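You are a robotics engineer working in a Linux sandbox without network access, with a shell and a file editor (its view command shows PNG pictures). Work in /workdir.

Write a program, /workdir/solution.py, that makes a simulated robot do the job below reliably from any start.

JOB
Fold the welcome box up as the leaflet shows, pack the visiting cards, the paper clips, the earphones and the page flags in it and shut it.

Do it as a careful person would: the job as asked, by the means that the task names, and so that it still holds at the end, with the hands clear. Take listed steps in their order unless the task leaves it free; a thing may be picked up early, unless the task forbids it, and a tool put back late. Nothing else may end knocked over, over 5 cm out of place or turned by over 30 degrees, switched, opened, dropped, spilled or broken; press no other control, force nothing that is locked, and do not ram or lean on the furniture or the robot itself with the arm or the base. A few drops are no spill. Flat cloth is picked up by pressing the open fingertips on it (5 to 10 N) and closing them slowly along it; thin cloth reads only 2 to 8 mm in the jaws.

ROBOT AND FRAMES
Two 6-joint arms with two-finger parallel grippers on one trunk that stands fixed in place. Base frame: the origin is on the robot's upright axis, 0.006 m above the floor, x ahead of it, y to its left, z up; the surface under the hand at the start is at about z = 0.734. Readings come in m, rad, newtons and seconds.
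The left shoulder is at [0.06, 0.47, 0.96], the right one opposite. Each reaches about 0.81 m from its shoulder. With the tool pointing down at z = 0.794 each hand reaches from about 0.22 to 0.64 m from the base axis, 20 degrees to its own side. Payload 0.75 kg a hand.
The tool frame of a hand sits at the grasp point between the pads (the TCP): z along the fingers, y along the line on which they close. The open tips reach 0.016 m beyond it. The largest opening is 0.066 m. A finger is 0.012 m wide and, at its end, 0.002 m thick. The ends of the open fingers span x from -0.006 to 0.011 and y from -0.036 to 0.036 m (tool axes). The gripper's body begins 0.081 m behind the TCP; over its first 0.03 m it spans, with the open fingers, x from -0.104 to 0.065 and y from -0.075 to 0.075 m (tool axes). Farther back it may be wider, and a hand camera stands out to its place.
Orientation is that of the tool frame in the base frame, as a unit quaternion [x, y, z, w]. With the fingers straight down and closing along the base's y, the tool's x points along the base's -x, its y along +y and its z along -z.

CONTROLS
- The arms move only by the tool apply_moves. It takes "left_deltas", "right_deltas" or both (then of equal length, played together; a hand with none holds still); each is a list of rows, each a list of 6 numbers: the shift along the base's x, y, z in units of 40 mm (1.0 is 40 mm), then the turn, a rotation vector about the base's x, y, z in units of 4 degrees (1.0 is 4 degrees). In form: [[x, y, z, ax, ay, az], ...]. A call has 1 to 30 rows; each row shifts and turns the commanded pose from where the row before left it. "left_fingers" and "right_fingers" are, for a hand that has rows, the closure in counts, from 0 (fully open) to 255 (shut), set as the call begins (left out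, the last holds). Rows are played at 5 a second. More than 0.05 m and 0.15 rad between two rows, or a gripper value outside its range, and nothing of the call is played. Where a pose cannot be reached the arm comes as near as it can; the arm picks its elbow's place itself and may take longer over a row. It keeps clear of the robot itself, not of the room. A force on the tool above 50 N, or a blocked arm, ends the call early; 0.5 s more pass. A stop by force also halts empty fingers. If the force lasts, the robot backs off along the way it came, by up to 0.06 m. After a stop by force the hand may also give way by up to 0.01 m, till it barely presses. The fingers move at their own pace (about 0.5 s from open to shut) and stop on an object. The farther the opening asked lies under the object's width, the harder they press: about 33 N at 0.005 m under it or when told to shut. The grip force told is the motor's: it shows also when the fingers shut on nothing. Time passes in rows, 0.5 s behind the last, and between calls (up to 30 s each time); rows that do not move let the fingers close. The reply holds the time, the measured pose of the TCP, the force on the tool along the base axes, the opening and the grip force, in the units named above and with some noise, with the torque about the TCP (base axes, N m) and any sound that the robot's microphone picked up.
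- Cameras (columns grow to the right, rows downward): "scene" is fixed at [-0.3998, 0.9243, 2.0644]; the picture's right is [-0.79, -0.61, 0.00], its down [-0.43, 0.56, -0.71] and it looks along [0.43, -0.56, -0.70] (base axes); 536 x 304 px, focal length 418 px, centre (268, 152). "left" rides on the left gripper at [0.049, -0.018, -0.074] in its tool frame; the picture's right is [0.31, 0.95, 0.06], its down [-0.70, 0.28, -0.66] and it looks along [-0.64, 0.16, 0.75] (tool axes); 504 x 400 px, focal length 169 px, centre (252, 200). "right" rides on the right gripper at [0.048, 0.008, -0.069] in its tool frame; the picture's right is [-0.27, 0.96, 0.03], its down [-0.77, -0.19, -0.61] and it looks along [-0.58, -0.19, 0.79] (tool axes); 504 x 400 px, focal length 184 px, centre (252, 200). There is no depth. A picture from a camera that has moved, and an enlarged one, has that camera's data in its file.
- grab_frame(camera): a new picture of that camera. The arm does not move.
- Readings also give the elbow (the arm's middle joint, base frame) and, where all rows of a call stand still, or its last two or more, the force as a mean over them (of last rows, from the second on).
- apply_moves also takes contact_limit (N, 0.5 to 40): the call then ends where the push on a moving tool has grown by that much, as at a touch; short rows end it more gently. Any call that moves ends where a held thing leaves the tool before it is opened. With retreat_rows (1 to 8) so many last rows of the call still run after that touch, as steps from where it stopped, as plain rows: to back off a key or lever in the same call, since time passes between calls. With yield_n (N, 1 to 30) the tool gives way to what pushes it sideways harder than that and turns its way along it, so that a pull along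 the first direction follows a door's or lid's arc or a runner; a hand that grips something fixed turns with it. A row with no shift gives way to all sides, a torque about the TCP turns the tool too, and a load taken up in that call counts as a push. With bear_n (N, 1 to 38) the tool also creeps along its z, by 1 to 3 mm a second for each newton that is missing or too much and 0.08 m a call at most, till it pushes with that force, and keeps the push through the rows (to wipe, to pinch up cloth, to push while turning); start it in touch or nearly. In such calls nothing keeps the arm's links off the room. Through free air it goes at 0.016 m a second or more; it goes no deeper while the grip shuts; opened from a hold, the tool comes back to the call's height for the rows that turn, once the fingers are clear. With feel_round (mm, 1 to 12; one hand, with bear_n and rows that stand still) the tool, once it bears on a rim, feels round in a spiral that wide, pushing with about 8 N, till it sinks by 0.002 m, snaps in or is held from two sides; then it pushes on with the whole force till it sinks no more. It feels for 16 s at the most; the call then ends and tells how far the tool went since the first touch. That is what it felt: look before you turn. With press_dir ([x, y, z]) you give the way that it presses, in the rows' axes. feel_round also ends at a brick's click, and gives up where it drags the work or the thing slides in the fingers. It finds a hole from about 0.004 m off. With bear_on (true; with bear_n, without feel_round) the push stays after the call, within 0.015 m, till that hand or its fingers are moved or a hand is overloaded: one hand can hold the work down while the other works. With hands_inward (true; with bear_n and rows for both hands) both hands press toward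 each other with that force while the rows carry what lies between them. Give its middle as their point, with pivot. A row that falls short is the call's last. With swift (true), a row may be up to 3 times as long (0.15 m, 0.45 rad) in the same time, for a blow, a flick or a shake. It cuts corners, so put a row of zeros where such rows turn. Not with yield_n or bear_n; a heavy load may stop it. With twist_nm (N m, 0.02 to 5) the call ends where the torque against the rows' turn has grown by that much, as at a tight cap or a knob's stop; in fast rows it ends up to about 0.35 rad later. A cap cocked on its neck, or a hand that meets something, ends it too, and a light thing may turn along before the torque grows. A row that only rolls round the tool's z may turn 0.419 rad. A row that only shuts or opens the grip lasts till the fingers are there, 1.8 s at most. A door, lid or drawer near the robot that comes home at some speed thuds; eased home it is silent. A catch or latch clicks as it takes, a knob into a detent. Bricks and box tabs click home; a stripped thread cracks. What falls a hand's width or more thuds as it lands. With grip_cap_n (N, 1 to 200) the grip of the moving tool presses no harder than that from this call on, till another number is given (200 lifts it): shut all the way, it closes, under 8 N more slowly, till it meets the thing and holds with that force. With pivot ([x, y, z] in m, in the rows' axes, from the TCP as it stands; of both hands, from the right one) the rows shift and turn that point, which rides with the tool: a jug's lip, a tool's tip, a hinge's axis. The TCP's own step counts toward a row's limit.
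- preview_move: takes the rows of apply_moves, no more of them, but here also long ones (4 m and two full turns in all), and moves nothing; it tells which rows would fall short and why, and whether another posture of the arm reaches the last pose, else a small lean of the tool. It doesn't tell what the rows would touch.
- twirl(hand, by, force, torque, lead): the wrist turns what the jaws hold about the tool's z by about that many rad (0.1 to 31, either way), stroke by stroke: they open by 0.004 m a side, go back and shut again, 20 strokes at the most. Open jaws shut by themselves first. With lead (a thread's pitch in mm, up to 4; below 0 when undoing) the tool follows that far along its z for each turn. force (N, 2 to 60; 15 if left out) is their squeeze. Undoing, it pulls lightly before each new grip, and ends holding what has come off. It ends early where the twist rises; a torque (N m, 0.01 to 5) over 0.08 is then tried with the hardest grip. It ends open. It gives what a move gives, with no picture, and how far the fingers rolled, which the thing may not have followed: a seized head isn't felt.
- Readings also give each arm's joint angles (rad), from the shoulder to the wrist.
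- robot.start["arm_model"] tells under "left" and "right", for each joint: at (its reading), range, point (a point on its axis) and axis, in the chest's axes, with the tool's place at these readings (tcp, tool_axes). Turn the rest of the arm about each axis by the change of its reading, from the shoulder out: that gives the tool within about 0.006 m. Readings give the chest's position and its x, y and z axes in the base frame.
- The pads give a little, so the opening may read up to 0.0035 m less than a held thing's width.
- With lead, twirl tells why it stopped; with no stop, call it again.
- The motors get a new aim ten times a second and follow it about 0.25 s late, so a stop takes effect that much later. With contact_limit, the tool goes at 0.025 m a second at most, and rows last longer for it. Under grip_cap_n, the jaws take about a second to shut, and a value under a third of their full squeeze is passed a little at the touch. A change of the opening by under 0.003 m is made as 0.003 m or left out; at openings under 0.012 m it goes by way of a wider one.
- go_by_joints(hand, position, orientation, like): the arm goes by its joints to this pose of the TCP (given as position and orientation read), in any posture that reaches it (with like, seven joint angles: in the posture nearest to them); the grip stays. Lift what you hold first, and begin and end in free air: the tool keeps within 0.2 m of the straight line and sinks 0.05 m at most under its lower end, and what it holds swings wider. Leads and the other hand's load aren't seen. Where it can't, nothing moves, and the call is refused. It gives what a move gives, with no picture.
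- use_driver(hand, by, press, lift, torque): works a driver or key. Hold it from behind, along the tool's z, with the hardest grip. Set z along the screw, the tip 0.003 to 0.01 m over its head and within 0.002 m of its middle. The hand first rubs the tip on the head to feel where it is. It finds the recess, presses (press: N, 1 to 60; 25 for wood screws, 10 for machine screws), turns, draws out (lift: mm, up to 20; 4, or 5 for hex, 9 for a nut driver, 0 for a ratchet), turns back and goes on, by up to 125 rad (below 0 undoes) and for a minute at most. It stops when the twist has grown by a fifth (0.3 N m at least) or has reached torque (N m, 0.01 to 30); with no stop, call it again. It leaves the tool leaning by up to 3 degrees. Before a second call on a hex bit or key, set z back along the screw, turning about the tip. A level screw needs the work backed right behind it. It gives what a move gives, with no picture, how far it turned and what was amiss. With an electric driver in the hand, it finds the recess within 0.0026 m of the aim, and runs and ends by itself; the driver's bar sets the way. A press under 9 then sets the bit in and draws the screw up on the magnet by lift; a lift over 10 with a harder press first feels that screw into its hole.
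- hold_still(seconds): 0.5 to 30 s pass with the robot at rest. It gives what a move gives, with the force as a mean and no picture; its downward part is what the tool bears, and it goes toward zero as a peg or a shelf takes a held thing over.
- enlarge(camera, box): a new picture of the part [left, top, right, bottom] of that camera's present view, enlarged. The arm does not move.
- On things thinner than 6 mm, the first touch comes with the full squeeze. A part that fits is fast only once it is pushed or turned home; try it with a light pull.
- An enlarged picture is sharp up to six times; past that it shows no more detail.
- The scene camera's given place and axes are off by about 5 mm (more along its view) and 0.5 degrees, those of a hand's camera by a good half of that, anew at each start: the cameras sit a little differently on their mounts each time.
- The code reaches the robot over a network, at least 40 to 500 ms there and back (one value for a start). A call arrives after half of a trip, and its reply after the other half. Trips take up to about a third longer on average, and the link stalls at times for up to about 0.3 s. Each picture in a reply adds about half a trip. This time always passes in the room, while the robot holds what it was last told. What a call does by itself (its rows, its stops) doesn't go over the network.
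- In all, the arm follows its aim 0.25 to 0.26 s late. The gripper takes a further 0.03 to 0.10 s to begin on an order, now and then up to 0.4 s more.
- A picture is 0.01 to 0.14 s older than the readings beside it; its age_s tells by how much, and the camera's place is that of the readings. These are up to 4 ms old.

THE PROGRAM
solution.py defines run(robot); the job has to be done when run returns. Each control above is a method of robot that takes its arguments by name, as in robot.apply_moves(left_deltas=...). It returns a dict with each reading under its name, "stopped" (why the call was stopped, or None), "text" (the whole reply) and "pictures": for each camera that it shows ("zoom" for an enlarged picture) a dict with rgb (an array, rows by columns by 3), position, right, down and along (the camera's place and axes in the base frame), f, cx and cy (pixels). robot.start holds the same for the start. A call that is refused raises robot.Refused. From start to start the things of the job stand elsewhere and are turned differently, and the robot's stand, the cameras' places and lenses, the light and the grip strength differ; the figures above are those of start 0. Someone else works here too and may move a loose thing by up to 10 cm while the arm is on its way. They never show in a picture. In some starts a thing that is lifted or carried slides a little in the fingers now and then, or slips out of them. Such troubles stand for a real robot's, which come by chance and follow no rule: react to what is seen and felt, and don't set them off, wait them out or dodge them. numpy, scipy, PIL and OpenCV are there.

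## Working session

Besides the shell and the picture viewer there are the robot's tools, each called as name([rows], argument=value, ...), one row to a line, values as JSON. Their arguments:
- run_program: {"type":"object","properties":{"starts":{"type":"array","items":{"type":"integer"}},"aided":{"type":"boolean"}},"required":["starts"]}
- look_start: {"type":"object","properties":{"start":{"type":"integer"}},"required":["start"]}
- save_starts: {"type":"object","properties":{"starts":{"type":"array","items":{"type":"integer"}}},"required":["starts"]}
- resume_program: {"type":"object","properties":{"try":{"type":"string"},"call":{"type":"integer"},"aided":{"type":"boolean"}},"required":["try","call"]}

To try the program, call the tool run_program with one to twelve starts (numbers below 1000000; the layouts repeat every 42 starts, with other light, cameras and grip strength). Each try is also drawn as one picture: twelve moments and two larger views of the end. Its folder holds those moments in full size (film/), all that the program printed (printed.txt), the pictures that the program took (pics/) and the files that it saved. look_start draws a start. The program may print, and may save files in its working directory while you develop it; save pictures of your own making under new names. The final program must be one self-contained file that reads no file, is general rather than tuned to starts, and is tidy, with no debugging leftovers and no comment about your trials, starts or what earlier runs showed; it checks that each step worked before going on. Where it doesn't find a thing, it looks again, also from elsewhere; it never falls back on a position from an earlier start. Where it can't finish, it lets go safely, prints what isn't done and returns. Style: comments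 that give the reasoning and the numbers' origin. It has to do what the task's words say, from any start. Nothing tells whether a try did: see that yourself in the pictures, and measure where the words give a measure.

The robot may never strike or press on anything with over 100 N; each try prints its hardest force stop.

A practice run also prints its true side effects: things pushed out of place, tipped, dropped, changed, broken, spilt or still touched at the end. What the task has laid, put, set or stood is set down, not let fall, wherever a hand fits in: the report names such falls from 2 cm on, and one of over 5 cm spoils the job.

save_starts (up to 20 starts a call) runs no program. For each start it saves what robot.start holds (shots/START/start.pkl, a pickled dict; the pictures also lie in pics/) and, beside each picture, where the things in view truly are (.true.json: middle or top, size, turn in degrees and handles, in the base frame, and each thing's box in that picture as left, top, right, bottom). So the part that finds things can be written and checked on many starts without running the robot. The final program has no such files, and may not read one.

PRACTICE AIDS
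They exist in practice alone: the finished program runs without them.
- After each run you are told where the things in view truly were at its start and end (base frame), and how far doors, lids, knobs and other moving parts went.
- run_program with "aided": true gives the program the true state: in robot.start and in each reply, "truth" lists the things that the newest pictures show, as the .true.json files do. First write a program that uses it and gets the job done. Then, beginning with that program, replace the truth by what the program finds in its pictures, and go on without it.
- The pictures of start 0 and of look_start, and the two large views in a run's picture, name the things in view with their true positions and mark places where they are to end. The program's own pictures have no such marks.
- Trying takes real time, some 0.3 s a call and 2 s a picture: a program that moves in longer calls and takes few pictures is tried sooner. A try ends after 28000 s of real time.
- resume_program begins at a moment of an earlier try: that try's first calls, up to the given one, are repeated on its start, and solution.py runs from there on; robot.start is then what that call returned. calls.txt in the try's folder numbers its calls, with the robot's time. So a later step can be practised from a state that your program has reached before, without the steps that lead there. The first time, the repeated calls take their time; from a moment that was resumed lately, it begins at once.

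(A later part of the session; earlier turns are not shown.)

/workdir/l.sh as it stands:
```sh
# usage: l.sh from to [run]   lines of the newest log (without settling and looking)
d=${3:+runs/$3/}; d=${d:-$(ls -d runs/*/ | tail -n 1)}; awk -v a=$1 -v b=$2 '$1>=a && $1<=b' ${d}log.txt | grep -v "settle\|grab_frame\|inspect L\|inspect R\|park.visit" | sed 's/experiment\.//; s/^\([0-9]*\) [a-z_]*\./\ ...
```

run_program(starts=[11,18,3,43,47,49,56,58,46,50], aided=true)

```text
start 11: the program ran to its end; ended at 1865 s after 818 calls; force stops 0; side effects: none; picture: runs/078_start11/film.png
truly, at the start (base frame, m): welcome box middle [0.458, -0.044, 0.746], turned 17.0 degrees; visiting cards middle [0.626, -0.353, 0.755], turned -135.0 degrees; welcome box inside top [0.457, -0.043, 0.748], turned 17.0 degrees; paper clips middle [0.492, -0.399, 0.755], turned -81.0 degrees; earphones middle [0.604, 0.266, 0.756], turned -107.0 degrees; page flags middle [0.545, 0.406, 0.754], turned 123.0 degrees; welcome box left lid wing middle [0.299, 0.127, 0.746], turned to 0.0 degrees (shut 90.0, open 0.0); welcome box lid middle [0.396, 0.154, 0.746], turned to -0.0 degrees (shut 90.0, open 0.0); welcome box left back ear middle [0.321, 0.024, 0.746], turned to 0.0 degrees (shut 90.0, open 0.0); welcome box back wall middle [0.426, 0.057, 0.746], turned to -0.0 degrees (shut 90.0, open 0.0); welcome box lid flap middle [0.368, 0.246, 0.746], turned to 0.0 degrees (shut 90.0, open 0.0); welcome box left front ear middle [0.384, -0.18, 0.746], turned to -0.0 degrees (shut 90.0, open 0.0); welcome box right lid wing middle [0.492, 0.187, 0.746], turned to 0.0 degrees (shut 90.0, open 0.0); welcome box left side middle [0.352, -0.077, 0.746], turned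 to -0.0 degrees (shut 90.0, open 0.0); welcome box wall top middle [0.498, -0.172, 0.746], turned to -0.0 degrees (shut 90.0, open 0.0); welcome box front wall middle [0.489, -0.146, 0.746], turned to -0.0 degrees (shut 90.0, open 0.0)
truly, at the end (base frame, m): welcome box middle [0.405, -0.007, 0.746], turned -2.0 degrees; visiting cards middle [0.385, 0.031, 0.758], turned 178.0 degrees; welcome box inside top [0.405, -0.005, 0.748], turned -2.0 degrees; paper clips middle [0.438, -0.041, 0.758], turned -2.0 degrees; earphones middle [0.367, -0.031, 0.759], turned 177.0 degrees; page flags middle [0.454, 0.033, 0.757], turned 88.0 degrees; fuse block middle [0.327, 0.538, 0.755], turned -127.0 degrees; fuse module middle [0.486, 0.537, 0.763], turned -82.0 degrees; end block middle [0.417, 0.632, 0.761], turned -65.0 degrees; mains module middle [0.548, 0.615, 0.763], turned -99.0 degrees; mains module middle [0.621, 0.562, 0.763], turned -45.0 degrees; welcome box wall top middle [0.403, -0.085, 0.795], turned to 90.0 degrees (shut 90.0, open 0.0); welcome box front wall middle [0.402, -0.089, 0.771], turned to 89.4 degrees (shut 90.0, open 0.0); welcome box back wall middle [0.408, 0.075, 0.771], turned to 90.3 degrees (shut 90.0, open 0.0); welcome box left back ear middle [0.349, 0.074, 0.771], turned to 89.8 degrees (shut 90.0, open 0.0); welcome box inner wall middle [0.403, -0.081, 0.771], turned to 89.1 degrees (shut 90.0, open 0.0)
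truly, parts that move: welcome box left lid wing turns from 90 (shut) to 0 (open) degrees: 0 at the start, -0.2 to 153.8 on the way, 92 at the end; welcome box lid turns from 90 (shut) to 0 (open) degrees: -0 at the start, -1.2 to 91.9 on the way, 91.9 at the end; welcome box left back ear turns from 90 (shut) to 0 (open) degrees: 0 at the start, 0 to 143.6 on the way, 89.8 at the end; welcome box back wall turns from 90 (shut) to 0 (open) degrees: -0 at the start, -1.1 to 90.6 on the way, 90.3 at the end; welcome box lid flap turns from 90 (shut) to 0 (open) degrees: 0 at the start, 0 to 119.8 on the way, 88.3 at the end; welcome box left front ear turns from 90 (shut) to 0 (open) degrees: -0 at the start, -20 to 143.7 on the way, 89.6 at the end; welcome box right lid wing turns from 90 (shut) to 0 (open) degrees: 0 at the start, 0 to 156.6 on the way, 93.7 at the end; welcome box left side turns from 90 (shut) to 0 (open) degrees: -0 at the start, -3 to 132.4 on the way, 89.4 at the end
The box is folded, packed and shut.

start 18: the program ran to its end; ended at 1222 s after 617 calls; force stops 1, the hardest at 50 N; side effects: none; picture: runs/078_start18/film.png
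truly, at the start (base frame, m): welcome box middle [0.464, -0.153, 0.736], turned 11.0 degrees; visiting cards middle [0.482, 0.301, 0.744], turned -64.0 degrees; welcome box inside top [0.464, -0.152, 0.738], turned 11.0 degrees; paper clips middle [0.638, -0.398, 0.745], turned -58.0 degrees; earphones middle [0.315, -0.327, 0.746], turned 71.0 degrees; page flags middle [0.605, 0.203, 0.744], turned 134.0 degrees; welcome box left front ear middle [0.376, -0.28, 0.736], turned to -0.0 degrees (shut 90.0, open 0.0); welcome box left side middle [0.355, -0.175, 0.736], turned to 0.0 degrees (shut 90.0, open 0.0); welcome box front wall middle [0.485, -0.258, 0.736], turned to -0.0 degrees (shut 90.0, open 0.0); welcome box wall top middle [0.491, -0.285, 0.736], turned to -0.0 degrees (shut 90.0, open 0.0); welcome box left lid wing middle [0.325, 0.033, 0.736], turned to 0.0 degrees (shut 90.0, open 0.0); welcome box inner wall middle [0.496, -0.312, 0.736], turned to 0.0 degrees (shut 90.0, open 0.0); welcome box lid middle [0.424, 0.05, 0.736], turned to 0.0 degrees (shut 90.0, open 0.0); welcome box lid flap middle [0.406, 0.144, 0.736], turned to 0.0 degrees (shut 90.0, open 0.0); welcome box left back ear middle [0.335, -0.071, 0.736], turned to 0.0 degrees (shut 90.0, open 0.0); welcome box back wall middle [0.444, -0.049, 0.736], turned to -0.0 degrees (shut 90.0, open 0.0)
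truly, at the end (base frame, m): welcome box middle [0.348, -0.004, 0.737], turned 10.0 degrees; visiting cards middle [0.581, 0.347, 0.744], turned 90.0 degrees; welcome box inside top [0.347, -0.003, 0.738], turned 10.0 degrees; paper clips middle [0.638, -0.398, 0.745], turned -58.0 degrees; earphones middle [0.315, -0.327, 0.746], turned 71.0 degrees; page flags middle [0.605, 0.203, 0.744], turned 134.0 degrees; fuse carrier middle [0.435, 0.411, 0.756], turned -154.0 degrees; fuse block middle [0.435, 0.411, 0.745], turned -154.0 degrees; fuse module middle [0.519, 0.451, 0.753], turned -83.0 degrees; welcome box lid flap middle [0.296, 0.295, 0.737], turned to 0.0 degrees (shut 90.0, open 0.0); welcome box right lid wing middle [0.411, 0.22, 0.736], turned to -0.0 degrees (shut 90.0, open 0.0); end block middle [0.419, 0.599, 0.749], turned -140.0 degrees; mains module middle [0.581, 0.521, 0.753], turned -106.0 degrees; welcome box lid middle [0.312, 0.2, 0.736], turned to 0.0 degrees (shut 90.0, open 0.0); welcome box left lid wing middle [0.212, 0.186, 0.737], turned to 0.7 degrees (shut 90.0, open 0.0); mains module middle [0.678, 0.467, 0.753], turned -160.0 degrees
truly, parts that move: welcome box left front ear turns from 90 (shut) to 0 (open) degrees: -0 at the start, -23.6 to 143.6 on the way, 89.6 at the end; welcome box left side turns from 90 (shut) to 0 (open) degrees: 0 at the start, 0 to 132.8 on the way, 89.4 at the end; welcome box front wall turns from 90 (shut) to 0 (open) degrees: -0 at the start, -0 to 94.1 on the way, 89.4 at the end; welcome box wall top turns from 90 (shut) to 0 (open) degrees: -0 at the start, -0 to 95.7 on the way, 92.3 at the end; welcome box left lid wing turns from 90 (shut) to 0 (open) degrees: 0 at the start, 0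 to 0.7 on the way, 0.7 at the end; welcome box inner wall turns from 90 (shut) to 0 (open) degrees: 0 at the start, -1.2 to 111.2 on the way, 86.8 at the end; welcome box lid turns from 90 (shut) to 0 (open) degrees: 0 at the start, -0.4 to 0.1 on the way, 0 at the end; welcome box lid flap turns from 90 (shut) to 0 (open) degrees: 0 at the start, 0 to 0 on the way, 0 at the end
Trouble: stopped in row 2 (right hand): the force on the tool passed its limit at 50 N (the readings are from after the stop); the commanded pose is now the measured one
Trouble: the tabs have not clicked into their slots
Trouble: the fingertips keep sliding off the front wall
Not done: lock its tabs; fold the back wall up; fold the lid's wings and flap; stand the lid up; pack the four things; shut the lid

start 3: the program ran to its end; ended at 2161 s after 929 calls; force stops 0; side effects: none; picture: runs/078_start3/film.png
truly, at the start (base frame, m): welcome box middle [0.453, -0.006, 0.747], turned -17.0 degrees; visiting cards middle [0.322, 0.34, 0.755], turned 41.0 degrees; welcome box inside top [0.453, -0.004, 0.748], turned -17.0 degrees; paper clips middle [0.472, -0.326, 0.755], turned 147.0 degrees; earphones middle [0.338, 0.235, 0.756], turned 179.0 degrees; page flags middle [0.531, -0.269, 0.754], turned 163.0 degrees; welcome box left back ear middle [0.377, 0.128, 0.747], turned to 0.0 degrees (shut 90.0, open 0.0); welcome box left side middle [0.346, 0.027, 0.747], turned to 0.0 degrees (shut 90.0, open 0.0); welcome box left front ear middle [0.315, -0.076, 0.747], turned to -0.0 degrees (shut 90.0, open 0.0); welcome box left lid wing middle [0.418, 0.225, 0.747], turned to 0.0 degrees (shut 90.0, open 0.0); welcome box inner wall middle [0.406,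 -0.16, 0.747], turned to 0.0 degrees (shut 90.0, open 0.0); welcome box wall top middle [0.414, -0.134, 0.747], turned to -0.0 degrees (shut 90.0, open 0.0); welcome box front wall middle [0.422, -0.107, 0.747], turned to -0.0 degrees (shut 90.0, open 0.0); welcome box back wall middle [0.484, 0.096, 0.747], turned to -0.0 degrees (shut 90.0, open 0.0); welcome box lid middle [0.513, 0.193, 0.747], turned to 0.0 degrees (shut 90.0, open 0.0); welcome box right front ear middle [0.528, -0.141, 0.747], turned to -0.0 degrees (shut 90.0, open 0.0)
truly, at the end (base frame, m): welcome box middle [0.399, -0.004, 0.747], turned 0.0 degrees; visiting cards middle [0.423, 0.03, 0.758], turned 180.0 degrees; welcome box inside top [0.399, -0.002, 0.748], turned 0.0 degrees; paper clips middle [0.438, -0.036, 0.758], turned 0.0 degrees; earphones middle [0.363, -0.031, 0.759], turned 180.0 degrees; page flags middle [0.347, 0.036, 0.757], turned -90.0 degrees; fuse module middle [0.464, 0.505, 0.763], turned -64.0 degrees; fuse carrier middle [0.292, 0.523, 0.766], turned -46.0 degrees; fuse block middle [0.292, 0.523, 0.755], turned -46.0 degrees; end block middle [0.35, 0.614, 0.759], turned -91.0 degrees; mains module middle [0.59, 0.523, 0.763], turned -64.0 degrees; welcome box wall top middle [0.399, -0.083, 0.796], turned to 90.1 degrees (shut 90.0, open 0.0); welcome box front wall middle [0.399, -0.086, 0.771], turned to 89.4 degrees (shut 90.0, open 0.0); welcome box back wall middle [0.399, 0.079, 0.771], turned to 87.3 degrees (shut 90.0, open 0.0); welcome box lid flap middle [0.399, -0.074, 0.779], turned to 88.1 degrees (shut 90.0, open 0.0); welcome box inner wall middle [0.399, -0.079, 0.771], turned to 89.1 degrees (shut 90.0, open 0.0)
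truly, parts that move: welcome box left back ear turns from 90 (shut) to 0 (open) degrees: 0 at the start, 0 to 145.8 on the way, 89.4 at the end; welcome box left side turns from 90 (shut) to 0 (open) degrees: 0 at the start, 0 to 131.1 on the way, 90.4 at the end; welcome box left front ear turns from 90 (shut) to 0 (open) degrees: -0 at the start, -9.7 to 143.8 on the way, 89.6 at the end; welcome box left lid wing turns from 90 (shut) to 0 (open) degrees: 0 at the start, 0 to 148.6 on the way, 88.7 at the end; welcome box inner wall turns from 90 (shut) to 0 (open) degrees: 0 at the start, -0.3 to 111.8 on the way, 89.1 at the end; welcome box wall top turns from 90 (shut) to 0 (open) degrees: -0 at the start, -0 to 98 on the way, 90.1 at the end; welcome box front wall turns from 90 (shut) to 0 (open) degrees: -0 at the start, -0 to 94.6 on the way, 89.4 at the end; welcome box back wall turns from 90 (shut) to 0 (open) degrees: -0 at the start, -1.4 to 90.6 on the way, 87.3 at the end
The box is folded, packed and shut.

start 43: the program ran to its end; ended at 2127 s after 946 calls; force stops 0; side effects: none; picture: runs/078_start43/film.png
truly, at the start (base frame, m): welcome box middle [0.441, -0.162, 0.751], turned 1.0 degrees; visiting cards middle [0.315, 0.353, 0.76], turned -79.0 degrees; welcome box inside top [0.441, -0.16, 0.752], turned 1.0 degrees; paper clips middle [0.443, 0.285, 0.759], turned 178.0 degrees; earphones middle [0.325, -0.422, 0.76], turned -61.0 degrees; page flags middle [0.612, -0.426, 0.758], turned -3.0 degrees; welcome box left lid wing middle [0.335, 0.046, 0.751], turned to 0.0 degrees (shut 90.0, open 0.0); welcome box lid flap middle [0.434, 0.142, 0.751], turned to 0.0 degrees (shut 90.0, open 0.0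); welcome box lid middle [0.436, 0.045, 0.751], turned to 0.0 degrees (shut 90.0, open 0.0); welcome box front wall middle [0.443, -0.268, 0.751], turned to -0.0 degrees (shut 90.0, open 0.0); welcome box wall top middle [0.444, -0.296, 0.751], turned to -0.0 degrees (shut 90.0, open 0.0); welcome box left front ear middle [0.332, -0.272, 0.751], turned to -0.0 degrees (shut 90.0, open 0.0); welcome box inner wall middle [0.444, -0.324, 0.751], turned to 0.0 degrees (shut 90.0, open 0.0); welcome box left side middle [0.33, -0.164, 0.751], turned to 0.0 degrees (shut 90.0, open 0.0); welcome box left back ear middle [0.327, -0.059, 0.751], turned to 0.0 degrees (shut 90.0, open 0.0); welcome box right front ear middle [0.554, -0.267, 0.751], turned to -0.0 degrees (shut 90.0, open 0.0)
truly, at the end (base frame, m): welcome box middle [0.411, -0.006, 0.751], turned 0.0 degrees; visiting cards middle [0.434, 0.034, 0.763], turned 180.0 degrees; welcome box inside top [0.411, -0.004, 0.752], turned 0.0 degrees; paper clips middle [0.378, -0.037, 0.762], turned 0.0 degrees; earphones middle [0.444, -0.034, 0.763], turned -179.0 degrees; page flags middle [0.366, 0.032, 0.761], turned -90.0 degrees; fuse carrier middle [0.393, 0.483, 0.77], turned -84.0 degrees; fuse block middle [0.393, 0.483, 0.759], turned -84.0 degrees; fuse module middle [0.43, 0.574, 0.767], turned -114.0 degrees; mains module middle [0.588, 0.555, 0.767], turned -79.0 degrees; welcome box wall top middle [0.411, -0.084, 0.8], turned to 89.6 degrees (shut 90.0, open 0.0); welcome box front wall middle [0.411, -0.087, 0.775], turned to 89.4 degrees (shut 90.0, open 0.0); welcome box inner wall middle [0.411, -0.08, 0.776], turned to 89.6 degrees (shut 90.0, open 0.0); welcome box lid flap middle [0.411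, -0.076, 0.782], turned to 87.7 degrees (shut 90.0, open 0.0); welcome box back wall middle [0.411, 0.077, 0.775], turned to 87.3 degrees (shut 90.0, open 0.0); welcome box left back ear middle [0.352, 0.073, 0.775], turned to 89.4 degrees (shut 90.0, open 0.0)
truly, parts that move: welcome box left lid wing turns from 90 (shut) to 0 (open) degrees: 0 at the start, 0 to 90.2 on the way, 90.1 at the end; welcome box lid flap turns from 90 (shut) to 0 (open) degrees: 0 at the start, 0 to 122.8 on the way, 87.7 at the end; welcome box lid turns from 90 (shut) to 0 (open) degrees: 0 at the start, -1.1 to 91.7 on the way, 91.7 at the end; welcome box front wall turns from 90 (shut) to 0 (open) degrees: -0 at the start, -0 to 94.3 on the way, 89.4 at the end; welcome box wall top turns from 90 (shut) to 0 (open) degrees: -0 at the start, -0 to 98.1 on the way, 89.6 at the end; welcome box left front ear turns from 90 (shut) to 0 (open) degrees: -0 at the start, -9.9 to 144.8 on the way, 89.6 at the end; welcome box inner wall turns from 90 (shut) to 0 (open) degrees: 0 at the start, -0.6 to 111.7 on the way, 89.6 at the end; welcome box left side turns from 90 (shut) to 0 (open) degrees: 0 at the start, 0 to 131.4 on the way, 90.3 at the end
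The box is folded, packed and shut.

start 47: the program ran to its end; ended at 1307 s after 695 calls; force stops 1, the hardest at 50 N; side effects: none; picture: runs/078_start47/film.png
truly, at the start (base frame, m): welcome box middle [0.331, -0.079, 0.738], turned 9.0 degrees; visiting cards middle [0.397, 0.297, 0.746], turned -75.0 degrees; welcome box inside top [0.331, -0.077, 0.739], turned 9.0 degrees; paper clips middle [0.385, 0.443, 0.746], turned 97.0 degrees; earphones middle [0.392, -0.354, 0.748], turned -80.0 degrees; page flags middle [0.495, -0.264, 0.746], turned 5.0 degrees; welcome box front wall middle [0.348, -0.184, 0.738], turned to -0.0 degrees (shut 90.0, open 0.0); welcome box wall top middle [0.352, -0.212, 0.738], turned to -0.0 degrees (shut 90.0, open 0.0); welcome box left side middle [0.221, -0.097, 0.738], turned to -0.0 degrees (shut 90.0, open 0.0); welcome box left front ear middle [0.238, -0.203, 0.738], turned to -0.0 degrees (shut 90.0, open 0.0); welcome box inner wall middle [0.357, -0.239, 0.738], turned to 0.0 degrees (shut 90.0, open 0.0); welcome box right side middle [0.441, -0.061, 0.738], turned to 0.0 degrees (shut 90.0, open 0.0); welcome box lid middle [0.298, 0.125, 0.738], turned to 0.0 degrees (shut 90.0, open 0.0); welcome box right front ear middle [0.458, -0.168, 0.738], turned to -0.0 degrees (shut 90.0, open 0.0); welcome box lid flap middle [0.283, 0.221, 0.738], turned to 0.0 degrees (shut 90.0, open 0.0); welcome box back wall middle [0.314, 0.026, 0.738], turned to -0.0 degrees (shut 90.0, open 0.0)
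truly, at the end (base frame, m): welcome box middle [0.362, 0.007, 0.738], turned 22.0 degrees; visiting cards middle [0.557, 0.348, 0.746], turned 180.0 degrees; welcome box inside top [0.362, 0.009, 0.739], turned 22.0 degrees; paper clips middle [0.385, 0.443, 0.746], turned 97.0 degrees; earphones middle [0.392, -0.354, 0.748], turned -80.0 degrees; page flags middle [0.491, -0.352, 0.746], turned -90.0 degrees; mains module middle [0.503, 0.476, 0.754], turned -74.0 degrees; welcome box right lid wing middle [0.378, 0.24, 0.738], turned to 0.1 degrees (shut 90.0, open 0.0); fuse carrier middle [0.223, 0.512, 0.757], turned -49.0 degrees; welcome box lid flap middle [0.249, 0.289, 0.738], turned to 0.2 degrees (shut 90.0, open 0.0); fuse module middle [0.329, 0.583, 0.754], turned -46.0 degrees; fuse block middle [0.223, 0.512, 0.746], turned -49.0 degrees; welcome box lid middle [0.285, 0.199, 0.738], turned to 0.0 degrees (shut 90.0, open 0.0); mains module middle [0.393, 0.645, 0.754], turned -105.0 degrees; end block middle [0.25, 0.623, 0.751], turned -122.0 degrees; welcome box right back ear middle [0.387, 0.103, 0.762], turned to 85.9 degrees (shut 90.0, open 0.0)
truly, parts that move: welcome box front wall turns from 90 (shut) to 0 (open) degrees: -0 at the start, -0 to 94.5 on the way, 89.5 at the end; welcome box wall top turns from 90 (shut) to 0 (open) degrees: -0 at the start, -0 to 97.8 on the way, 93.5 at the end; welcome box left side turns from 90 (shut) to 0 (open) degrees: -0 at the start, -0 to 129.2 on the way, 91.5 at the end; welcome box left front ear turns from 90 (shut) to 0 (open) degrees: -0 at the start, -10.8 to 143.3 on the way, 89.6 at the end; welcome box inner wall turns from 90 (shut) to 0 (open) degrees: 0 at the start, -0.3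 to 116.9 on the way, 85.7 at the end; welcome box right side turns from 90 (shut) to 0 (open) degrees: 0 at the start, 0 to 129.8 on the way, 91.4 at the end; welcome box lid turns from 90 (shut) to 0 (open) degrees: 0 at the start, -0.3 to 0 on the way, 0 at the end; welcome box right front ear turns from 90 (shut) to 0 (open) degrees: -0 at the start, -3.5 to 145 on the way, 89.6 at the end
Trouble: the fingertips keep sliding off the front wall
Trouble: stopped in row 2 (right hand): the force on the tool passed its limit at 50 N (the readings are from after the stop); the commanded pose is now the measured one
Trouble: the fingertips keep sliding off the front wall
Not done: lock its tabs; fold the back wall up; fold the lid's wings and flap; stand the lid up; pack the four things; shut the lid

start 49: the program ran to its end; ended at 2069 s after 918 calls; force stops 0; side effects: none; picture: runs/078_start49/film.png
truly, at the start (base frame, m): welcome box middle [0.474, 0.095, 0.751], turned -175.0 degrees; visiting cards middle [0.386, -0.341, 0.76], turned -167.0 degrees; welcome box inside top [0.474, 0.093, 0.753], turned -175.0 degrees; paper clips middle [0.568, 0.302, 0.76], turned 32.0 degrees; earphones middle [0.388, 0.358, 0.761], turned 145.0 degrees; page flags middle [0.478, -0.402, 0.759], turned -24.0 degrees; welcome box right lid wing middle [0.394, -0.125, 0.751], turned to 0.0 degrees (shut 90.0, open 0.0); welcome box lid middle [0.494, -0.112, 0.751], turned to 0.0 degrees (shut 90.0, open 0.0); welcome box lid flap middle [0.503, -0.208, 0.751], turned to 0.0 degrees (shut 90.0, open 0.0); welcome box right back ear middle [0.374, -0.021, 0.751], turned to 0.0 degrees (shut 90.0, open 0.0); welcome box right front ear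 middle [0.354, 0.191, 0.751], turned to -0.0 degrees (shut 90.0, open 0.0); welcome box right side middle [0.364, 0.084, 0.751], turned to 0.0 degrees (shut 90.0, open 0.0); welcome box back wall middle [0.484, -0.011, 0.751], turned to -0.0 degrees (shut 90.0, open 0.0); welcome box front wall middle [0.464, 0.2, 0.751], turned to -0.0 degrees (shut 90.0, open 0.0); welcome box wall top middle [0.462, 0.228, 0.751], turned to -0.0 degrees (shut 90.0, open 0.0); welcome box left lid wing middle [0.595, -0.105, 0.751], turned to 0.0 degrees (shut 90.0, open 0.0)
truly, at the end (base frame, m): welcome box inside top [0.413, 0.003, 0.753], turned 179.0 degrees; fuse module middle [0.417, 0.571, 0.768], turned -80.0 degrees; fuse carrier middle [0.302, 0.561, 0.771], turned -75.0 degrees; fuse block middle [0.302, 0.561, 0.76], turned -75.0 degrees; mains module middle [0.552, 0.58, 0.768], turned -106.0 degrees; end block middle [0.341, 0.667, 0.765], turned -107.0 degrees; welcome box wall top middle [0.414, 0.083, 0.8], turned to 90.3 degrees (shut 90.0, open 0.0); welcome box front wall middle [0.414, 0.086, 0.776], turned to 89.4 degrees (shut 90.0, open 0.0); welcome box inner wall middle [0.414, 0.079, 0.776], turned to 88.9 degrees (shut 90.0, open 0.0); welcome box back wall middle [0.411, -0.078, 0.776], turned to 87.4 degrees (shut 90.0, open 0.0); welcome box lid flap middle [0.414, 0.075, 0.779], turned to 86.6 degrees (shut 90.0, open 0.0); mains module middle [0.482, 0.716, 0.768], turned -86.0 degrees; welcome box lid middle [0.413, -0.003, 0.799], turned to 93.0 degrees (shut 90.0, open 0.0)
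truly, parts that move: welcome box right lid wing turns from 90 (shut) to 0 (open) degrees: 0 at the start, 0 to 90.7 on the way, 90.6 at the end; welcome box lid turns from 90 (shut) to 0 (open) degrees: 0 at the start, -1.1 to 93 on the way, 93 at the end; welcome box lid flap turns from 90 (shut) to 0 (open) degrees: 0 at the start, 0 to 118.9 on the way, 86.6 at the end; welcome box right back ear turns from 90 (shut) to 0 (open) degrees: 0 at the start, 0 to 146.5 on the way, 89.6 at the end; welcome box right front ear turns from 90 (shut) to 0 (open) degrees: -0 at the start, -13 to 144.5 on the way, 89.6 at the end; welcome box right side turns from 90 (shut) to 0 (open) degrees: 0 at the start, 0 to 129.2 on the way, 89.4 at the end; welcome box back wall turns from 90 (shut) to 0 (open) degrees: -0 at the start, -0.3 to 90.5 on the way, 87.4 at the end; welcome box front wall turns from 90 (shut) to 0 (open) degrees: -0 at the start, -0 to 94.7 on the way, 89.4 at the end
The box is folded, packed and shut.

start 56: the program ran to its end; ended at 2176 s after 956 calls; force stops 0; side effects: none; picture: runs/078_start56/film.png
truly, at the start (base frame, m): welcome box middle [0.467, -0.094, 0.733], turned 6.0 degrees; visiting cards middle [0.56, 0.254, 0.741], turned 11.0 degrees; welcome box inside top [0.467, -0.092, 0.735], turned 6.0 degrees; paper clips middle [0.581, -0.438, 0.742], turned 133.0 degrees; earphones middle [0.361, 0.302, 0.744], turned -68.0 degrees; page flags middle [0.589, -0.322, 0.74], turned 60.0 degrees; welcome box inner wall middle [0.485, -0.255, 0.733], turned to 0.0 degrees (shut 90.0, open 0.0); welcome box wall top middle [0.481, -0.227, 0.733], turned to -0.0 degrees (shut 90.0, open 0.0); welcome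 box left lid wing middle [0.343, 0.104, 0.733], turned to 0.0 degrees (shut 90.0, open 0.0); welcome box left front ear middle [0.368, -0.213, 0.733], turned to -0.0 degrees (shut 90.0, open 0.0); welcome box front wall middle [0.478, -0.2, 0.733], turned to -0.0 degrees (shut 90.0, open 0.0); welcome box lid middle [0.444, 0.112, 0.733], turned to 0.0 degrees (shut 90.0, open 0.0); welcome box left back ear middle [0.345, -0.001, 0.733], turned to 0.0 degrees (shut 90.0, open 0.0); welcome box lid flap middle [0.433, 0.208, 0.733], turned to 0.0 degrees (shut 90.0, open 0.0); welcome box back wall middle [0.455, 0.012, 0.733], turned to -0.0 degrees (shut 90.0, open 0.0); welcome box left side middle [0.356, -0.106, 0.733], turned to 0.0 degrees (shut 90.0, open 0.0)
truly, at the end (base frame, m): welcome box middle [0.406, 0.001, 0.733], turned 1.0 degrees; visiting cards middle [0.429, 0.033, 0.744], turned 0.0 degrees; welcome box inside top [0.406, 0.003, 0.735], turned 1.0 degrees; earphones middle [0.373, -0.025, 0.747], turned -179.0 degrees; page flags middle [0.36, 0.041, 0.743], turned 90.0 degrees; welcome box wall top middle [0.407, -0.078, 0.782], turned to 90.3 degrees (shut 90.0, open 0.0); welcome box back wall middle [0.405, 0.084, 0.758], turned to 87.3 degrees (shut 90.0, open 0.0); welcome box front wall middle [0.407, -0.081, 0.758], turned to 89.4 degrees (shut 90.0, open 0.0); welcome box left back ear middle [0.347, 0.079, 0.757], turned to 89.5 degrees (shut 90.0, open 0.0); welcome box inner wall middle [0.407, -0.074, 0.758], turned to 88.9 degrees (shut 90.0, open 0.0); welcome box lid middle [0.406, 0.008, 0.784], turned to 91.1 degrees (shut 90.0, open 0.0)
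truly, parts that move: welcome box inner wall turns from 90 (shut) to 0 (open) degrees: 0 at the start, -1 to 110.3 on the way, 88.9 at the end; welcome box wall top turns from 90 (shut) to 0 (open) degrees: -0 at the start, -0 to 97.8 on the way, 90.3 at the end; welcome box left lid wing turns from 90 (shut) to 0 (open) degrees: 0 at the start, 0 to 152.4 on the way, 91.1 at the end; welcome box left front ear turns from 90 (shut) to 0 (open) degrees: -0 at the start, -11.3 to 143.1 on the way, 89.6 at the end; welcome box front wall turns from 90 (shut) to 0 (open) degrees: -0 at the start, -0 to 95.8 on the way, 89.4 at the end; welcome box lid turns from 90 (shut) to 0 (open) degrees: 0 at the start, -1.2 to 91.1 on the way, 91.1 at the end; welcome box left back ear turns from 90 (shut) to 0 (open) degrees: 0 at the start, 0 to 148.8 on the way, 89.5 at the end; welcome box lid flap turns from 90 (shut) to 0 (open) degrees: 0 at the start, 0 to 121.6 on the way, 88.3 at the end
The box is folded, packed and shut.

start 58: the program ran to its end; ended at 1993 s after 786 calls; force stops 0; side effects: none; picture: runs/078_start58/film.png
truly, at the start (base frame, m): welcome box middle [0.366, -0.017, 0.749], turned -2.0 degrees; visiting cards middle [0.567, 0.383, 0.758], turned -18.0 degrees; welcome box inside top [0.366, -0.015, 0.751], turned -2.0 degrees; paper clips middle [0.581, -0.365, 0.757], turned 79.0 degrees; earphones middle [0.421, -0.372, 0.759], turned 132.0 degrees; page flags middle [0.61, 0.256, 0.756], turned 101.0 degrees; welcome box back wall middle [0.371, 0.089, 0.749], turned to -0.0 degrees (shut 90.0, open 0.0); welcome box left back ear middle [0.26, 0.093, 0.749], turned to 0.0 degrees (shut 90.0, open 0.0);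 welcome box lid middle [0.375, 0.19, 0.749], turned to 0.0 degrees (shut 90.0, open 0.0); welcome box left lid wing middle [0.274, 0.197, 0.749], turned to 0.0 degrees (shut 90.0, open 0.0); welcome box left side middle [0.255, -0.013, 0.749], turned to 0.0 degrees (shut 90.0, open 0.0); welcome box right back ear middle [0.482, 0.084, 0.749], turned to 0.0 degrees (shut 90.0, open 0.0); welcome box right lid wing middle [0.476, 0.189, 0.749], turned to 0.0 degrees (shut 90.0, open 0.0); welcome box right side middle [0.477, -0.021, 0.749], turned to 0.0 degrees (shut 90.0, open 0.0); welcome box lid flap middle [0.379, 0.286, 0.749], turned to 0.0 degrees (shut 90.0, open 0.0); welcome box wall top middle [0.361, -0.151, 0.749], turned to -0.0 degrees (shut 90.0, open 0.0)
truly, at the end (base frame, m): welcome box middle [0.402, -0.009, 0.749], turned 0.0 degrees; visiting cards middle [0.38, 0.032, 0.761], turned 0.0 degrees; paper clips middle [0.434, -0.039, 0.76], turned 0.0 degrees; page flags middle [0.447, 0.035, 0.759], turned 90.0 degrees; fuse module middle [0.5, 0.489, 0.766], turned -39.0 degrees; fuse block middle [0.403, 0.545, 0.758], turned -79.0 degrees; mains module middle [0.598, 0.483, 0.766], turned -121.0 degrees; end block middle [0.44, 0.622, 0.763], turned -36.0 degrees; welcome box wall top middle [0.403, -0.088, 0.798], turned to 89.7 degrees (shut 90.0, open 0.0); welcome box front wall middle [0.403, -0.091, 0.774], turned to 89.4 degrees (shut 90.0, open 0.0); mains module middle [0.609, 0.608, 0.766], turned -119.0 degrees; welcome box lid flap middle [0.403, -0.08, 0.783], turned to 88.5 degrees (shut 90.0, open 0.0); welcome box inner wall middle [0.403, -0.084, 0.774], turned to 89.4 degrees (shut 90.0, open 0.0); welcome box back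 wall middle [0.402, 0.073, 0.774], turned to 87.3 degrees (shut 90.0, open 0.0); welcome box right back ear middle [0.461, 0.07, 0.774], turned to 89.4 degrees (shut 90.0, open 0.0); welcome box lid middle [0.402, -0.002, 0.801], turned to 90.8 degrees (shut 90.0, open 0.0)
truly, parts that move: welcome box back wall turns from 90 (shut) to 0 (open) degrees: -0 at the start, -1.3 to 90.6 on the way, 87.3 at the end; welcome box left back ear turns from 90 (shut) to 0 (open) degrees: 0 at the start, 0 to 149 on the way, 89.4 at the end; welcome box lid turns from 90 (shut) to 0 (open) degrees: 0 at the start, -1.2 to 91 on the way, 90.8 at the end; welcome box left lid wing turns from 90 (shut) to 0 (open) degrees: 0 at the start, 0 to 151.7 on the way, 90.7 at the end; welcome box left side turns from 90 (shut) to 0 (open) degrees: 0 at the start, 0 to 131.4 on the way, 90.1 at the end; welcome box right back ear turns from 90 (shut) to 0 (open) degrees: 0 at the start, 0 to 149.2 on the way, 89.4 at the end; welcome box right lid wing turns from 90 (shut) to 0 (open) degrees: 0 at the start, 0 to 153.6 on the way, 91.9 at the end; welcome box right side turns from 90 (shut) to 0 (open) degrees: 0 at the start, 0 to 130.9 on the way, 89.5 at the end
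The box is folded, packed and shut.

start 46: the program ran to its end; ended at 1860 s after 829 calls; force stops 0; side effects: none; picture: runs/078_start46/film.png
truly, at the start (base frame, m): welcome box middle [0.453, -0.041, 0.744], turned 26.0 degrees; visiting cards middle [0.399, 0.454, 0.753], turned -116.0 degrees; welcome box inside top [0.452, -0.039, 0.746], turned 26.0 degrees; paper clips middle [0.368, -0.39, 0.753], turned 179.0 degrees; earphones middle [0.419, 0.292, 0.754], turned 122.0 degrees; page flags middle [0.619, -0.403, 0.752], turned 95.0 degrees; welcome box lid middle [0.363, 0.146, 0.744], turned to 0.0 degrees (shut 90.0, open 0.0); welcome box left lid wing middle [0.271, 0.105, 0.744], turned to 0.0 degrees (shut 90.0, open 0.0); welcome box back wall middle [0.407, 0.055, 0.744], turned to -0.0 degrees (shut 90.0, open 0.0); welcome box left back ear middle [0.307, 0.006, 0.744], turned to 0.0 degrees (shut 90.0, open 0.0); welcome box lid flap middle [0.321, 0.233, 0.744], turned to 0.0 degrees (shut 90.0, open 0.0); welcome box right lid wing middle [0.453, 0.193, 0.744], turned to 0.0 degrees (shut 90.0, open 0.0); welcome box right back ear middle [0.507, 0.102, 0.744], turned to 0.0 degrees (shut 90.0, open 0.0); welcome box left side middle [0.353, -0.089, 0.744], turned to 0.0 degrees (shut 90.0, open 0.0); welcome box left front ear middle [0.399, -0.186, 0.744], turned to -0.0 degrees (shut 90.0, open 0.0); welcome box right side middle [0.553, 0.007, 0.744], turned to 0.0 degrees (shut 90.0, open 0.0)
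truly, at the end (base frame, m): welcome box middle [0.401, -0.004, 0.744], turned -1.0 degrees; visiting cards middle [0.375, -0.026, 0.756], turned -1.0 degrees; welcome box inside top [0.401, -0.002, 0.746], turned -1.0 degrees; paper clips middle [0.367, 0.044, 0.756], turned -2.0 degrees; earphones middle [0.433, 0.039, 0.757], turned 178.0 degrees; fuse carrier middle [0.315, 0.573, 0.764], turned -89.0 degrees; fuse block middle [0.315, 0.573, 0.753], turned -89.0 degrees; fuse module middle [0.44, 0.586, 0.761], turned -120.0 degrees; mains module middle [0.525, 0.551, 0.761], turned -60.0 degrees; welcome box wall top middle [0.399, -0.082, 0.793], turned to 90.0 degrees (shut 90.0, open 0.0); welcome box front wall middle [0.399, -0.086, 0.769], turned to 89.4 degrees (shut 90.0, open 0.0); welcome box inner wall middle [0.399, -0.078, 0.769], turned to 89.2 degrees (shut 90.0, open 0.0); welcome box lid flap middle [0.399, -0.074, 0.771], turned to 86.4 degrees (shut 90.0, open 0.0); welcome box back wall middle [0.402, 0.079, 0.769], turned to 87.5 degrees (shut 90.0, open 0.0); welcome box left back ear middle [0.343, 0.076, 0.768], turned to 89.5 degrees (shut 90.0, open 0.0); mains module middle [0.554, 0.682, 0.761], turned -93.0 degrees
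truly, parts that move: welcome box lid turns from 90 (shut) to 0 (open) degrees: 0 at the start, -1.2 to 93.2 on the way, 93.2 at the end; welcome box left lid wing turns from 90 (shut) to 0 (open) degrees: 0 at the start, 0 to 151.4 on the way, 90.4 at the end; welcome box back wall turns from 90 (shut) to 0 (open) degrees: -0 at the start, -1.4 to 90.6 on the way, 87.5 at the end; welcome box left back ear turns from 90 (shut) to 0 (open) degrees: 0 at the start, 0 to 150.1 on the way, 89.5 at the end; welcome box lid flap turns from 90 (shut) to 0 (open) degrees: 0 at the start, 0 to 122.4 on the way, 86.4 at the end; welcome box right lid wing turns from 90 (shut) to 0 (open) degrees: 0 at the start, 0 to 152.2 on the way, 91 at the end; welcome box right back ear turns from 90 (shut) to 0 (open) degrees: 0 at the start, 0 to 150 on the way, 89.6 at the end; welcome box left side turns from 90 (shut) to 0 (open) degrees: 0 at the start, 0 to 133 on the way, 91 at the end
The box is folded, packed and shut.

start 50: the program ran to its end; ended at 2127 s after 979 calls; force stops 0; side effects: none; picture: runs/078_start50/film.png
truly, at the start (base frame, m): welcome box middle [0.403, -0.08, 0.749], turned 18.0 degrees; visiting cards middle [0.416, -0.452, 0.757], turned -62.0 degrees; welcome box inside top [0.402, -0.079, 0.75], turned 18.0 degrees; paper clips middle [0.377, -0.318, 0.757], turned -153.0 degrees; earphones middle [0.458, 0.332, 0.758], turned 158.0 degrees; page flags middle [0.348, 0.329, 0.756], turned -108.0 degrees; welcome box lid middle [0.338, 0.117, 0.749], turned to 0.0 degrees (shut 90.0, open 0.0); welcome box lid flap middle [0.308, 0.208, 0.749], turned to 0.0 degrees (shut 90.0, open 0.0); welcome box left lid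 wing middle [0.242, 0.088, 0.749], turned to 0.0 degrees (shut 90.0, open 0.0); welcome box right lid wing middle [0.433, 0.151, 0.749], turned to 0.0 degrees (shut 90.0, open 0.0); welcome box back wall middle [0.37, 0.021, 0.749], turned to -0.0 degrees (shut 90.0, open 0.0); welcome box left side middle [0.297, -0.115, 0.749], turned to 0.0 degrees (shut 90.0, open 0.0); welcome box left front ear middle [0.331, -0.217, 0.749], turned to -0.0 degrees (shut 90.0, open 0.0); welcome box left back ear middle [0.264, -0.014, 0.749], turned to 0.0 degrees (shut 90.0, open 0.0); welcome box right back ear middle [0.475, 0.055, 0.749], turned to 0.0 degrees (shut 90.0, open 0.0); welcome box front wall middle [0.436, -0.181, 0.749], turned to -0.0 degrees (shut 90.0, open 0.0)
truly, at the end (base frame, m): welcome box middle [0.408, -0.005, 0.749], turned 0.0 degrees; visiting cards middle [0.433, -0.031, 0.76], turned 0.0 degrees; welcome box inside top [0.408, -0.003, 0.75], turned 0.0 degrees; paper clips middle [0.378, 0.043, 0.76], turned 0.0 degrees; earphones middle [0.444, 0.039, 0.761], turned 180.0 degrees; page flags middle [0.365, -0.028, 0.759], turned -90.0 degrees; fuse module middle [0.47, 0.566, 0.765], turned -116.0 degrees; welcome box wall top middle [0.408, -0.083, 0.798], turned to 88.7 degrees (shut 90.0, open 0.0); welcome box front wall middle [0.408, -0.087, 0.773], turned to 89.4 degrees (shut 90.0, open 0.0); welcome box back wall middle [0.408, 0.077, 0.773], turned to 90.3 degrees (shut 90.0, open 0.0); welcome box inner wall middle [0.408, -0.079, 0.774], turned to 90.4 degrees (shut 90.0, open 0.0); welcome box left back ear middle [0.349, 0.074, 0.773], turned to 89.8 degrees (shut 90.0, open 0.0); welcome box right back ear middle [0.467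, 0.074, 0.773], turned to 89.8 degrees (shut 90.0, open 0.0); welcome box lid middle [0.408, 0.0, 0.795], turned to 92.0 degrees (shut 90.0, open 0.0)
truly, parts that move: welcome box lid turns from 90 (shut) to 0 (open) degrees: 0 at the start, -1.2 to 92 on the way, 92 at the end; welcome box lid flap turns from 90 (shut) to 0 (open) degrees: 0 at the start, 0 to 121.8 on the way, 88.3 at the end; welcome box left lid wing turns from 90 (shut) to 0 (open) degrees: 0 at the start, 0 to 150.5 on the way, 89.9 at the end; welcome box right lid wing turns from 90 (shut) to 0 (open) degrees: 0 at the start, 0 to 156.3 on the way, 93.5 at the end; welcome box back wall turns from 90 (shut) to 0 (open) degrees: -0 at the start, -0.5 to 90.6 on the way, 90.3 at the end; welcome box left side turns from 90 (shut) to 0 (open) degrees: 0 at the start, 0 to 132.4 on the way, 89.4 at the end; welcome box left front ear turns from 90 (shut) to 0 (open) degrees: -0 at the start, -10.4 to 145.3 on the way, 89.6 at the end; welcome box left back ear turns from 90 (shut) to 0 (open) degrees: 0 at the start, 0 to 147.2 on the way, 89.8 at the end
The box is folded, packed and shut.
```

```bash
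cd /workdir
for s in 18 47; do a=$(grep -m1 "pinch_walls" runs/078_start$s/log.txt | cut -d' ' -f1); b=$(grep -m1 "TROUBLE" runs/078_start$s/log.txt | cut -d' ' -f1); echo "=== $s"; sh l.sh $((a-3)) $((b+3)) 078_start$s; done
```

```text
=== 18
343 roll_inner_wall R 36,-57,23.3 e-2,4,2 f0,-1,-1 F5,5,-6 w27.3 WT92 IW55 tab-47.9,9.3 
344 insist R 37,-58,22.6 e-1,3,2 f0,-2,-2 F4,3,-5 WT93 IW56 tab-49.3,8.3 
345 insist R 36,-60,20.3 e-2,1,-1 f0,-3,-3 F4,3,-4 WT94 IW59 tab-52.6,6.3 
346 pinch_walls R 34,-72,10.4 e-4,1,-8 f0,0,-10 F1,1,-6 w23.5 LB98 WT96 IW64 tab-57.5,3.9 
347 pinch_walls R 34,-71,6.5 e-4,2,-2 f0,0,-13 F1,1,-17 w24.9 tab-57.5,4.0 
348 tilt R 34,-71,6.2 e-4,3,-0 f0,0,-3 F10,8,-7 RS92 WT95 tab-57.8,3.9 
349 tilt R 36,-78,6.2 e-2,-2,0 f0,0,-3 F-3,-4,-3 w8.4 RB96 FW90 WT70 IW111 tab-75.6,3.2 box1,-1,1 
350 tilt R 36,-78,6.2 e-2,0,-0 f0,0,-3 F-6,-9,-1 WT69 
351 pinch_walls R 36,-78,6.1 e0,0,-0 f0,0,-8 F7,8,-13 WT70 IW110 tab-75.6,3.1 
352 let_go L -1,77,145.8 e0,2,-3 F0,0,4 LB87 RB88 box1,-2,1 
353 press_tabs L -76,32,95.9 e0,2,-4 F-3,5,3 w0.0 tab-75.7,3.1 
354 press_tabs L -66,-74,70.7 e0,2,-3 F2,-8,-2 tab-75.6,3.1 
355 bear_on_wall L -66,-75,71.4 e0,1,-4 F-1,1,4 
356 bear_on_wall L -66,-74,60.9 e0,2,-5 F-1,1,-2 
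361 bear_on_wall L -65,-77,55.2 e1,-1,7 F1,-5,-9 RS91 WT72 IW108 BW-1 box1,-2,1 tilt1 
362 press L -65,-77,55.0 e0,0,-0 f0,-6,-17 F-1,-5,-17 WT73 IW107 tab-75.6,2.8 box1,-2,1 
363 press_tabs R 36,-79,4.9 e0,0,-1 f0,0,-8 F5,4,-11 w8.4 LS91 WT81 IW99 tab-75.6,1.9 click click
364 press_tabs R 35,-79,2.7 e-1,0,-3 F-1,-1,-1 w17.4 FW89 WT85 IW95 STOP stopped in row 2 (right hand): the force on the tool passed its limit 
365 release_wall R 37,-79,2.8 e2,0,0 F3,4,-2 w65.8 RB87 FW90 box-6,5,6 stops so far: 1, the hardest at 50 N
366 release_wall R 35,-81,99.8 e0,-2,-3 F1,1,3 stops so far: 1, the hardest at 50 N
366 TROUBLE Trouble('stopped in row 2 (right hand): the force on the tool passed its limit at 50 N (the readings are from after the stop); the commanded pose is now the m
367 stand_clear R 35,-82,101.2 e0,-1,1 F3,3,3 w66.1 stops so far: 1, the hardest at 50 N
368 stand_clear R 35,-82,101.2 e0,-1,1 F3,2,3 stops so far: 1, the hardest at 50 N
369 stand_clear R 34,-82,125.5 e0,-1,-3 F1,0,4 stops so far: 1, the hardest at 50 N
=== 47
386 insist R 36,-57,22.7 e-2,3,2 f0,-2,-3 F2,1,-8 RS92 LB91 RB86 
387 insist R 36,-57,22.0 e-2,3,1 f0,-3,-4 F2,-2,-6 IW50 
388 insist R 36,-58,21.5 e-2,2,1 f0,-4,-4 F-1,-3,-6 IW52 
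389 pinch_walls R 36,-72,13.4 e-2,1,-6 f0,0,-10 F4,3,-9 w23.2 FW89 IW61 tab-57.2,3.9 
390 pinch_walls R 36,-72,10.9 e-2,1,-1 f0,0,-13 F1,0,-17 w24.0 
391 pinch_walls R 37,-72,9.7 e-1,1,1 f0,0,-16 F-2,-2,-20 w24.4 
392 tilt R 37,-72,8.9 e-1,2,-1 f0,0,-3 F8,7,-7 WT97 IW62 
393 tilt R 38,-79,9.1 e0,-3,0 f0,0,-3 F-7,-6,-2 w8.4 FW90 WT69 IW111 tab-75.6,3.2 box-6,-1,0 
394 tilt R 38,-78,9.6 e0,0,0 f0,0,-3 F-7,-7,-1 WT63 IW117 tab-75.5,3.8 
395 pinch_walls R 38,-78,9.6 e0,0,-0 f0,0,-8 F7,7,-13 WT66 IW114 tab-75.6,3.5 
396 let_go L 1,79,144.7 e1,0,-4 F-1,1,4 LS91 LB87 
397 press_tabs L -77,32,96.7 e-1,2,-3 F-3,5,3 w0.0 LS90 tab-75.5,3.5 box-6,0,0 
398 press_tabs L -65,-72,70.0 e1,4,-4 F2,-8,-3 IW113 
399 bear_on_wall L -66,-73,72.1 e0,3,-4 F0,-1,4 WT67 tab-75.6,3.5 
400 bear_on_wall L -66,-73,61.3 e0,3,-5 F0,1,-2 tab-75.5,3.5 
405 bear_on_wall L -67,-76,52.3 e-1,0,4 F4,-10,-8 RS91 WT68 IW112 BW-1 tab-75.6,3.4 
406 press L -67,-77,52.3 e0,-1,0 f0,-6,-17 F-1,-4,-18 WT69 IW111 tab-75.6,3.2 box-6,-1,0 tilt1 
407 press_tabs R 38,-79,9.2 e0,0,-0 f0,0,-8 F0,2,-11 w8.6 LS89 WT70 IW110 tab-75.6,3.1 box-6,-1,0 tilt2 
408 press_tabs R 36,-80,1.7 e-2,-2,-8 F-3,-1,-1 w14.4 RS89 FW89 WT84 IW95 tab-74.4,1.7 box-7,-3,0 click click
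409 press L -68,-78,49.5 e0,-1,-1 f0,-11,-34 F-3,-9,-33 LS90 RS90 FW90 WT95 IW85 BW-1 box-7,-3,1 tilt1 
410 bear_on_wall L -69,-78,76.8 e-1,-1,4 F0,0,3 FW89 WT94 IW86 box-7,-4,0 
411 bear_on_wall L -65,-76,68.8 e1,0,3 F0,2,-2 
415 bear_on_wall L -65,-75,49.0 e1,1,1 F0,-4,-4 
416 press L -65,-77,48.2 e0,-2,-1 f0,-11,-34 F-3,-7,-30 FW90 WT95 IW85 BW-1 box-9,-5,1 tilt1 
417 bear_on_wall L -66,-78,74.9 e-1,-2,2 F-1,-1,4 FW89 WT94 IW86 box-10,-4,1 
418 bear_on_wall L -69,-77,68.1 e-3,-1,2 F-1,1,-3 
423 bear_on_wall L -65,-76,49.5 e1,0,1 F0,-2,-3 
424 press L -65,-78,48.6 e1,-2,-1 f0,-11,-34 F-3,-8,-33 FW90 WT95 IW85 BW-1 box-11,-5,1 tilt1 
425 bear_on_wall L -66,-80,71.8 e-1,-4,-1 F0,1,3 FW89 WT94 IW86 box-12,-3,2 
426 bear_on_wall L -68,-77,66.2 e-2,-1,0 F0,2,-3 
431 bear_on_wall L -66,-78,51.3 e0,-2,3 F0,1,-2 
432 press L -67,-79,49.2 e-1,-2,-2 f0,-11,-34 F-5,-1,-27 FW90 WT95 BW-1 box-13,-5,1 tilt1 
433 bear_on_wall L -67,-83,76.4 e-1,-5,2 F0,-1,4 FW89 WT94 box-14,-3,1 
434 bear_on_wall L -68,-81,69.3 e-2,-5,3 F-2,3,-2 
439 bear_on_wall L -65,-75,51.8 e1,1,4 F1,0,-2 
440 press L -70,-75,45.9 e-5,0,-6 f0,-11,-34 F-5,0,-26 FW90 WT95 box-15,-5,1 
441 release_wall R 35,-79,2.1 e-2,-1,-7 F-4,-2,-1 w65.6 box-22,0,6 
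442 release_wall R 36,-77,106.5 e-2,2,-3 F1,-1,3 
442 TROUBLE Trouble('the fingertips keep sliding off the front wall')
443 stand_clear R 36,-76,107.9 e0,1,1 F0,1,2 w66.0 
444 stand_clear R 36,-76,107.9 e0,1,1 F0,1,2 
445 stand_clear R 36,-77,126.4 e0,0,-2 F-1,-1,3 box-22,-1,6 
```

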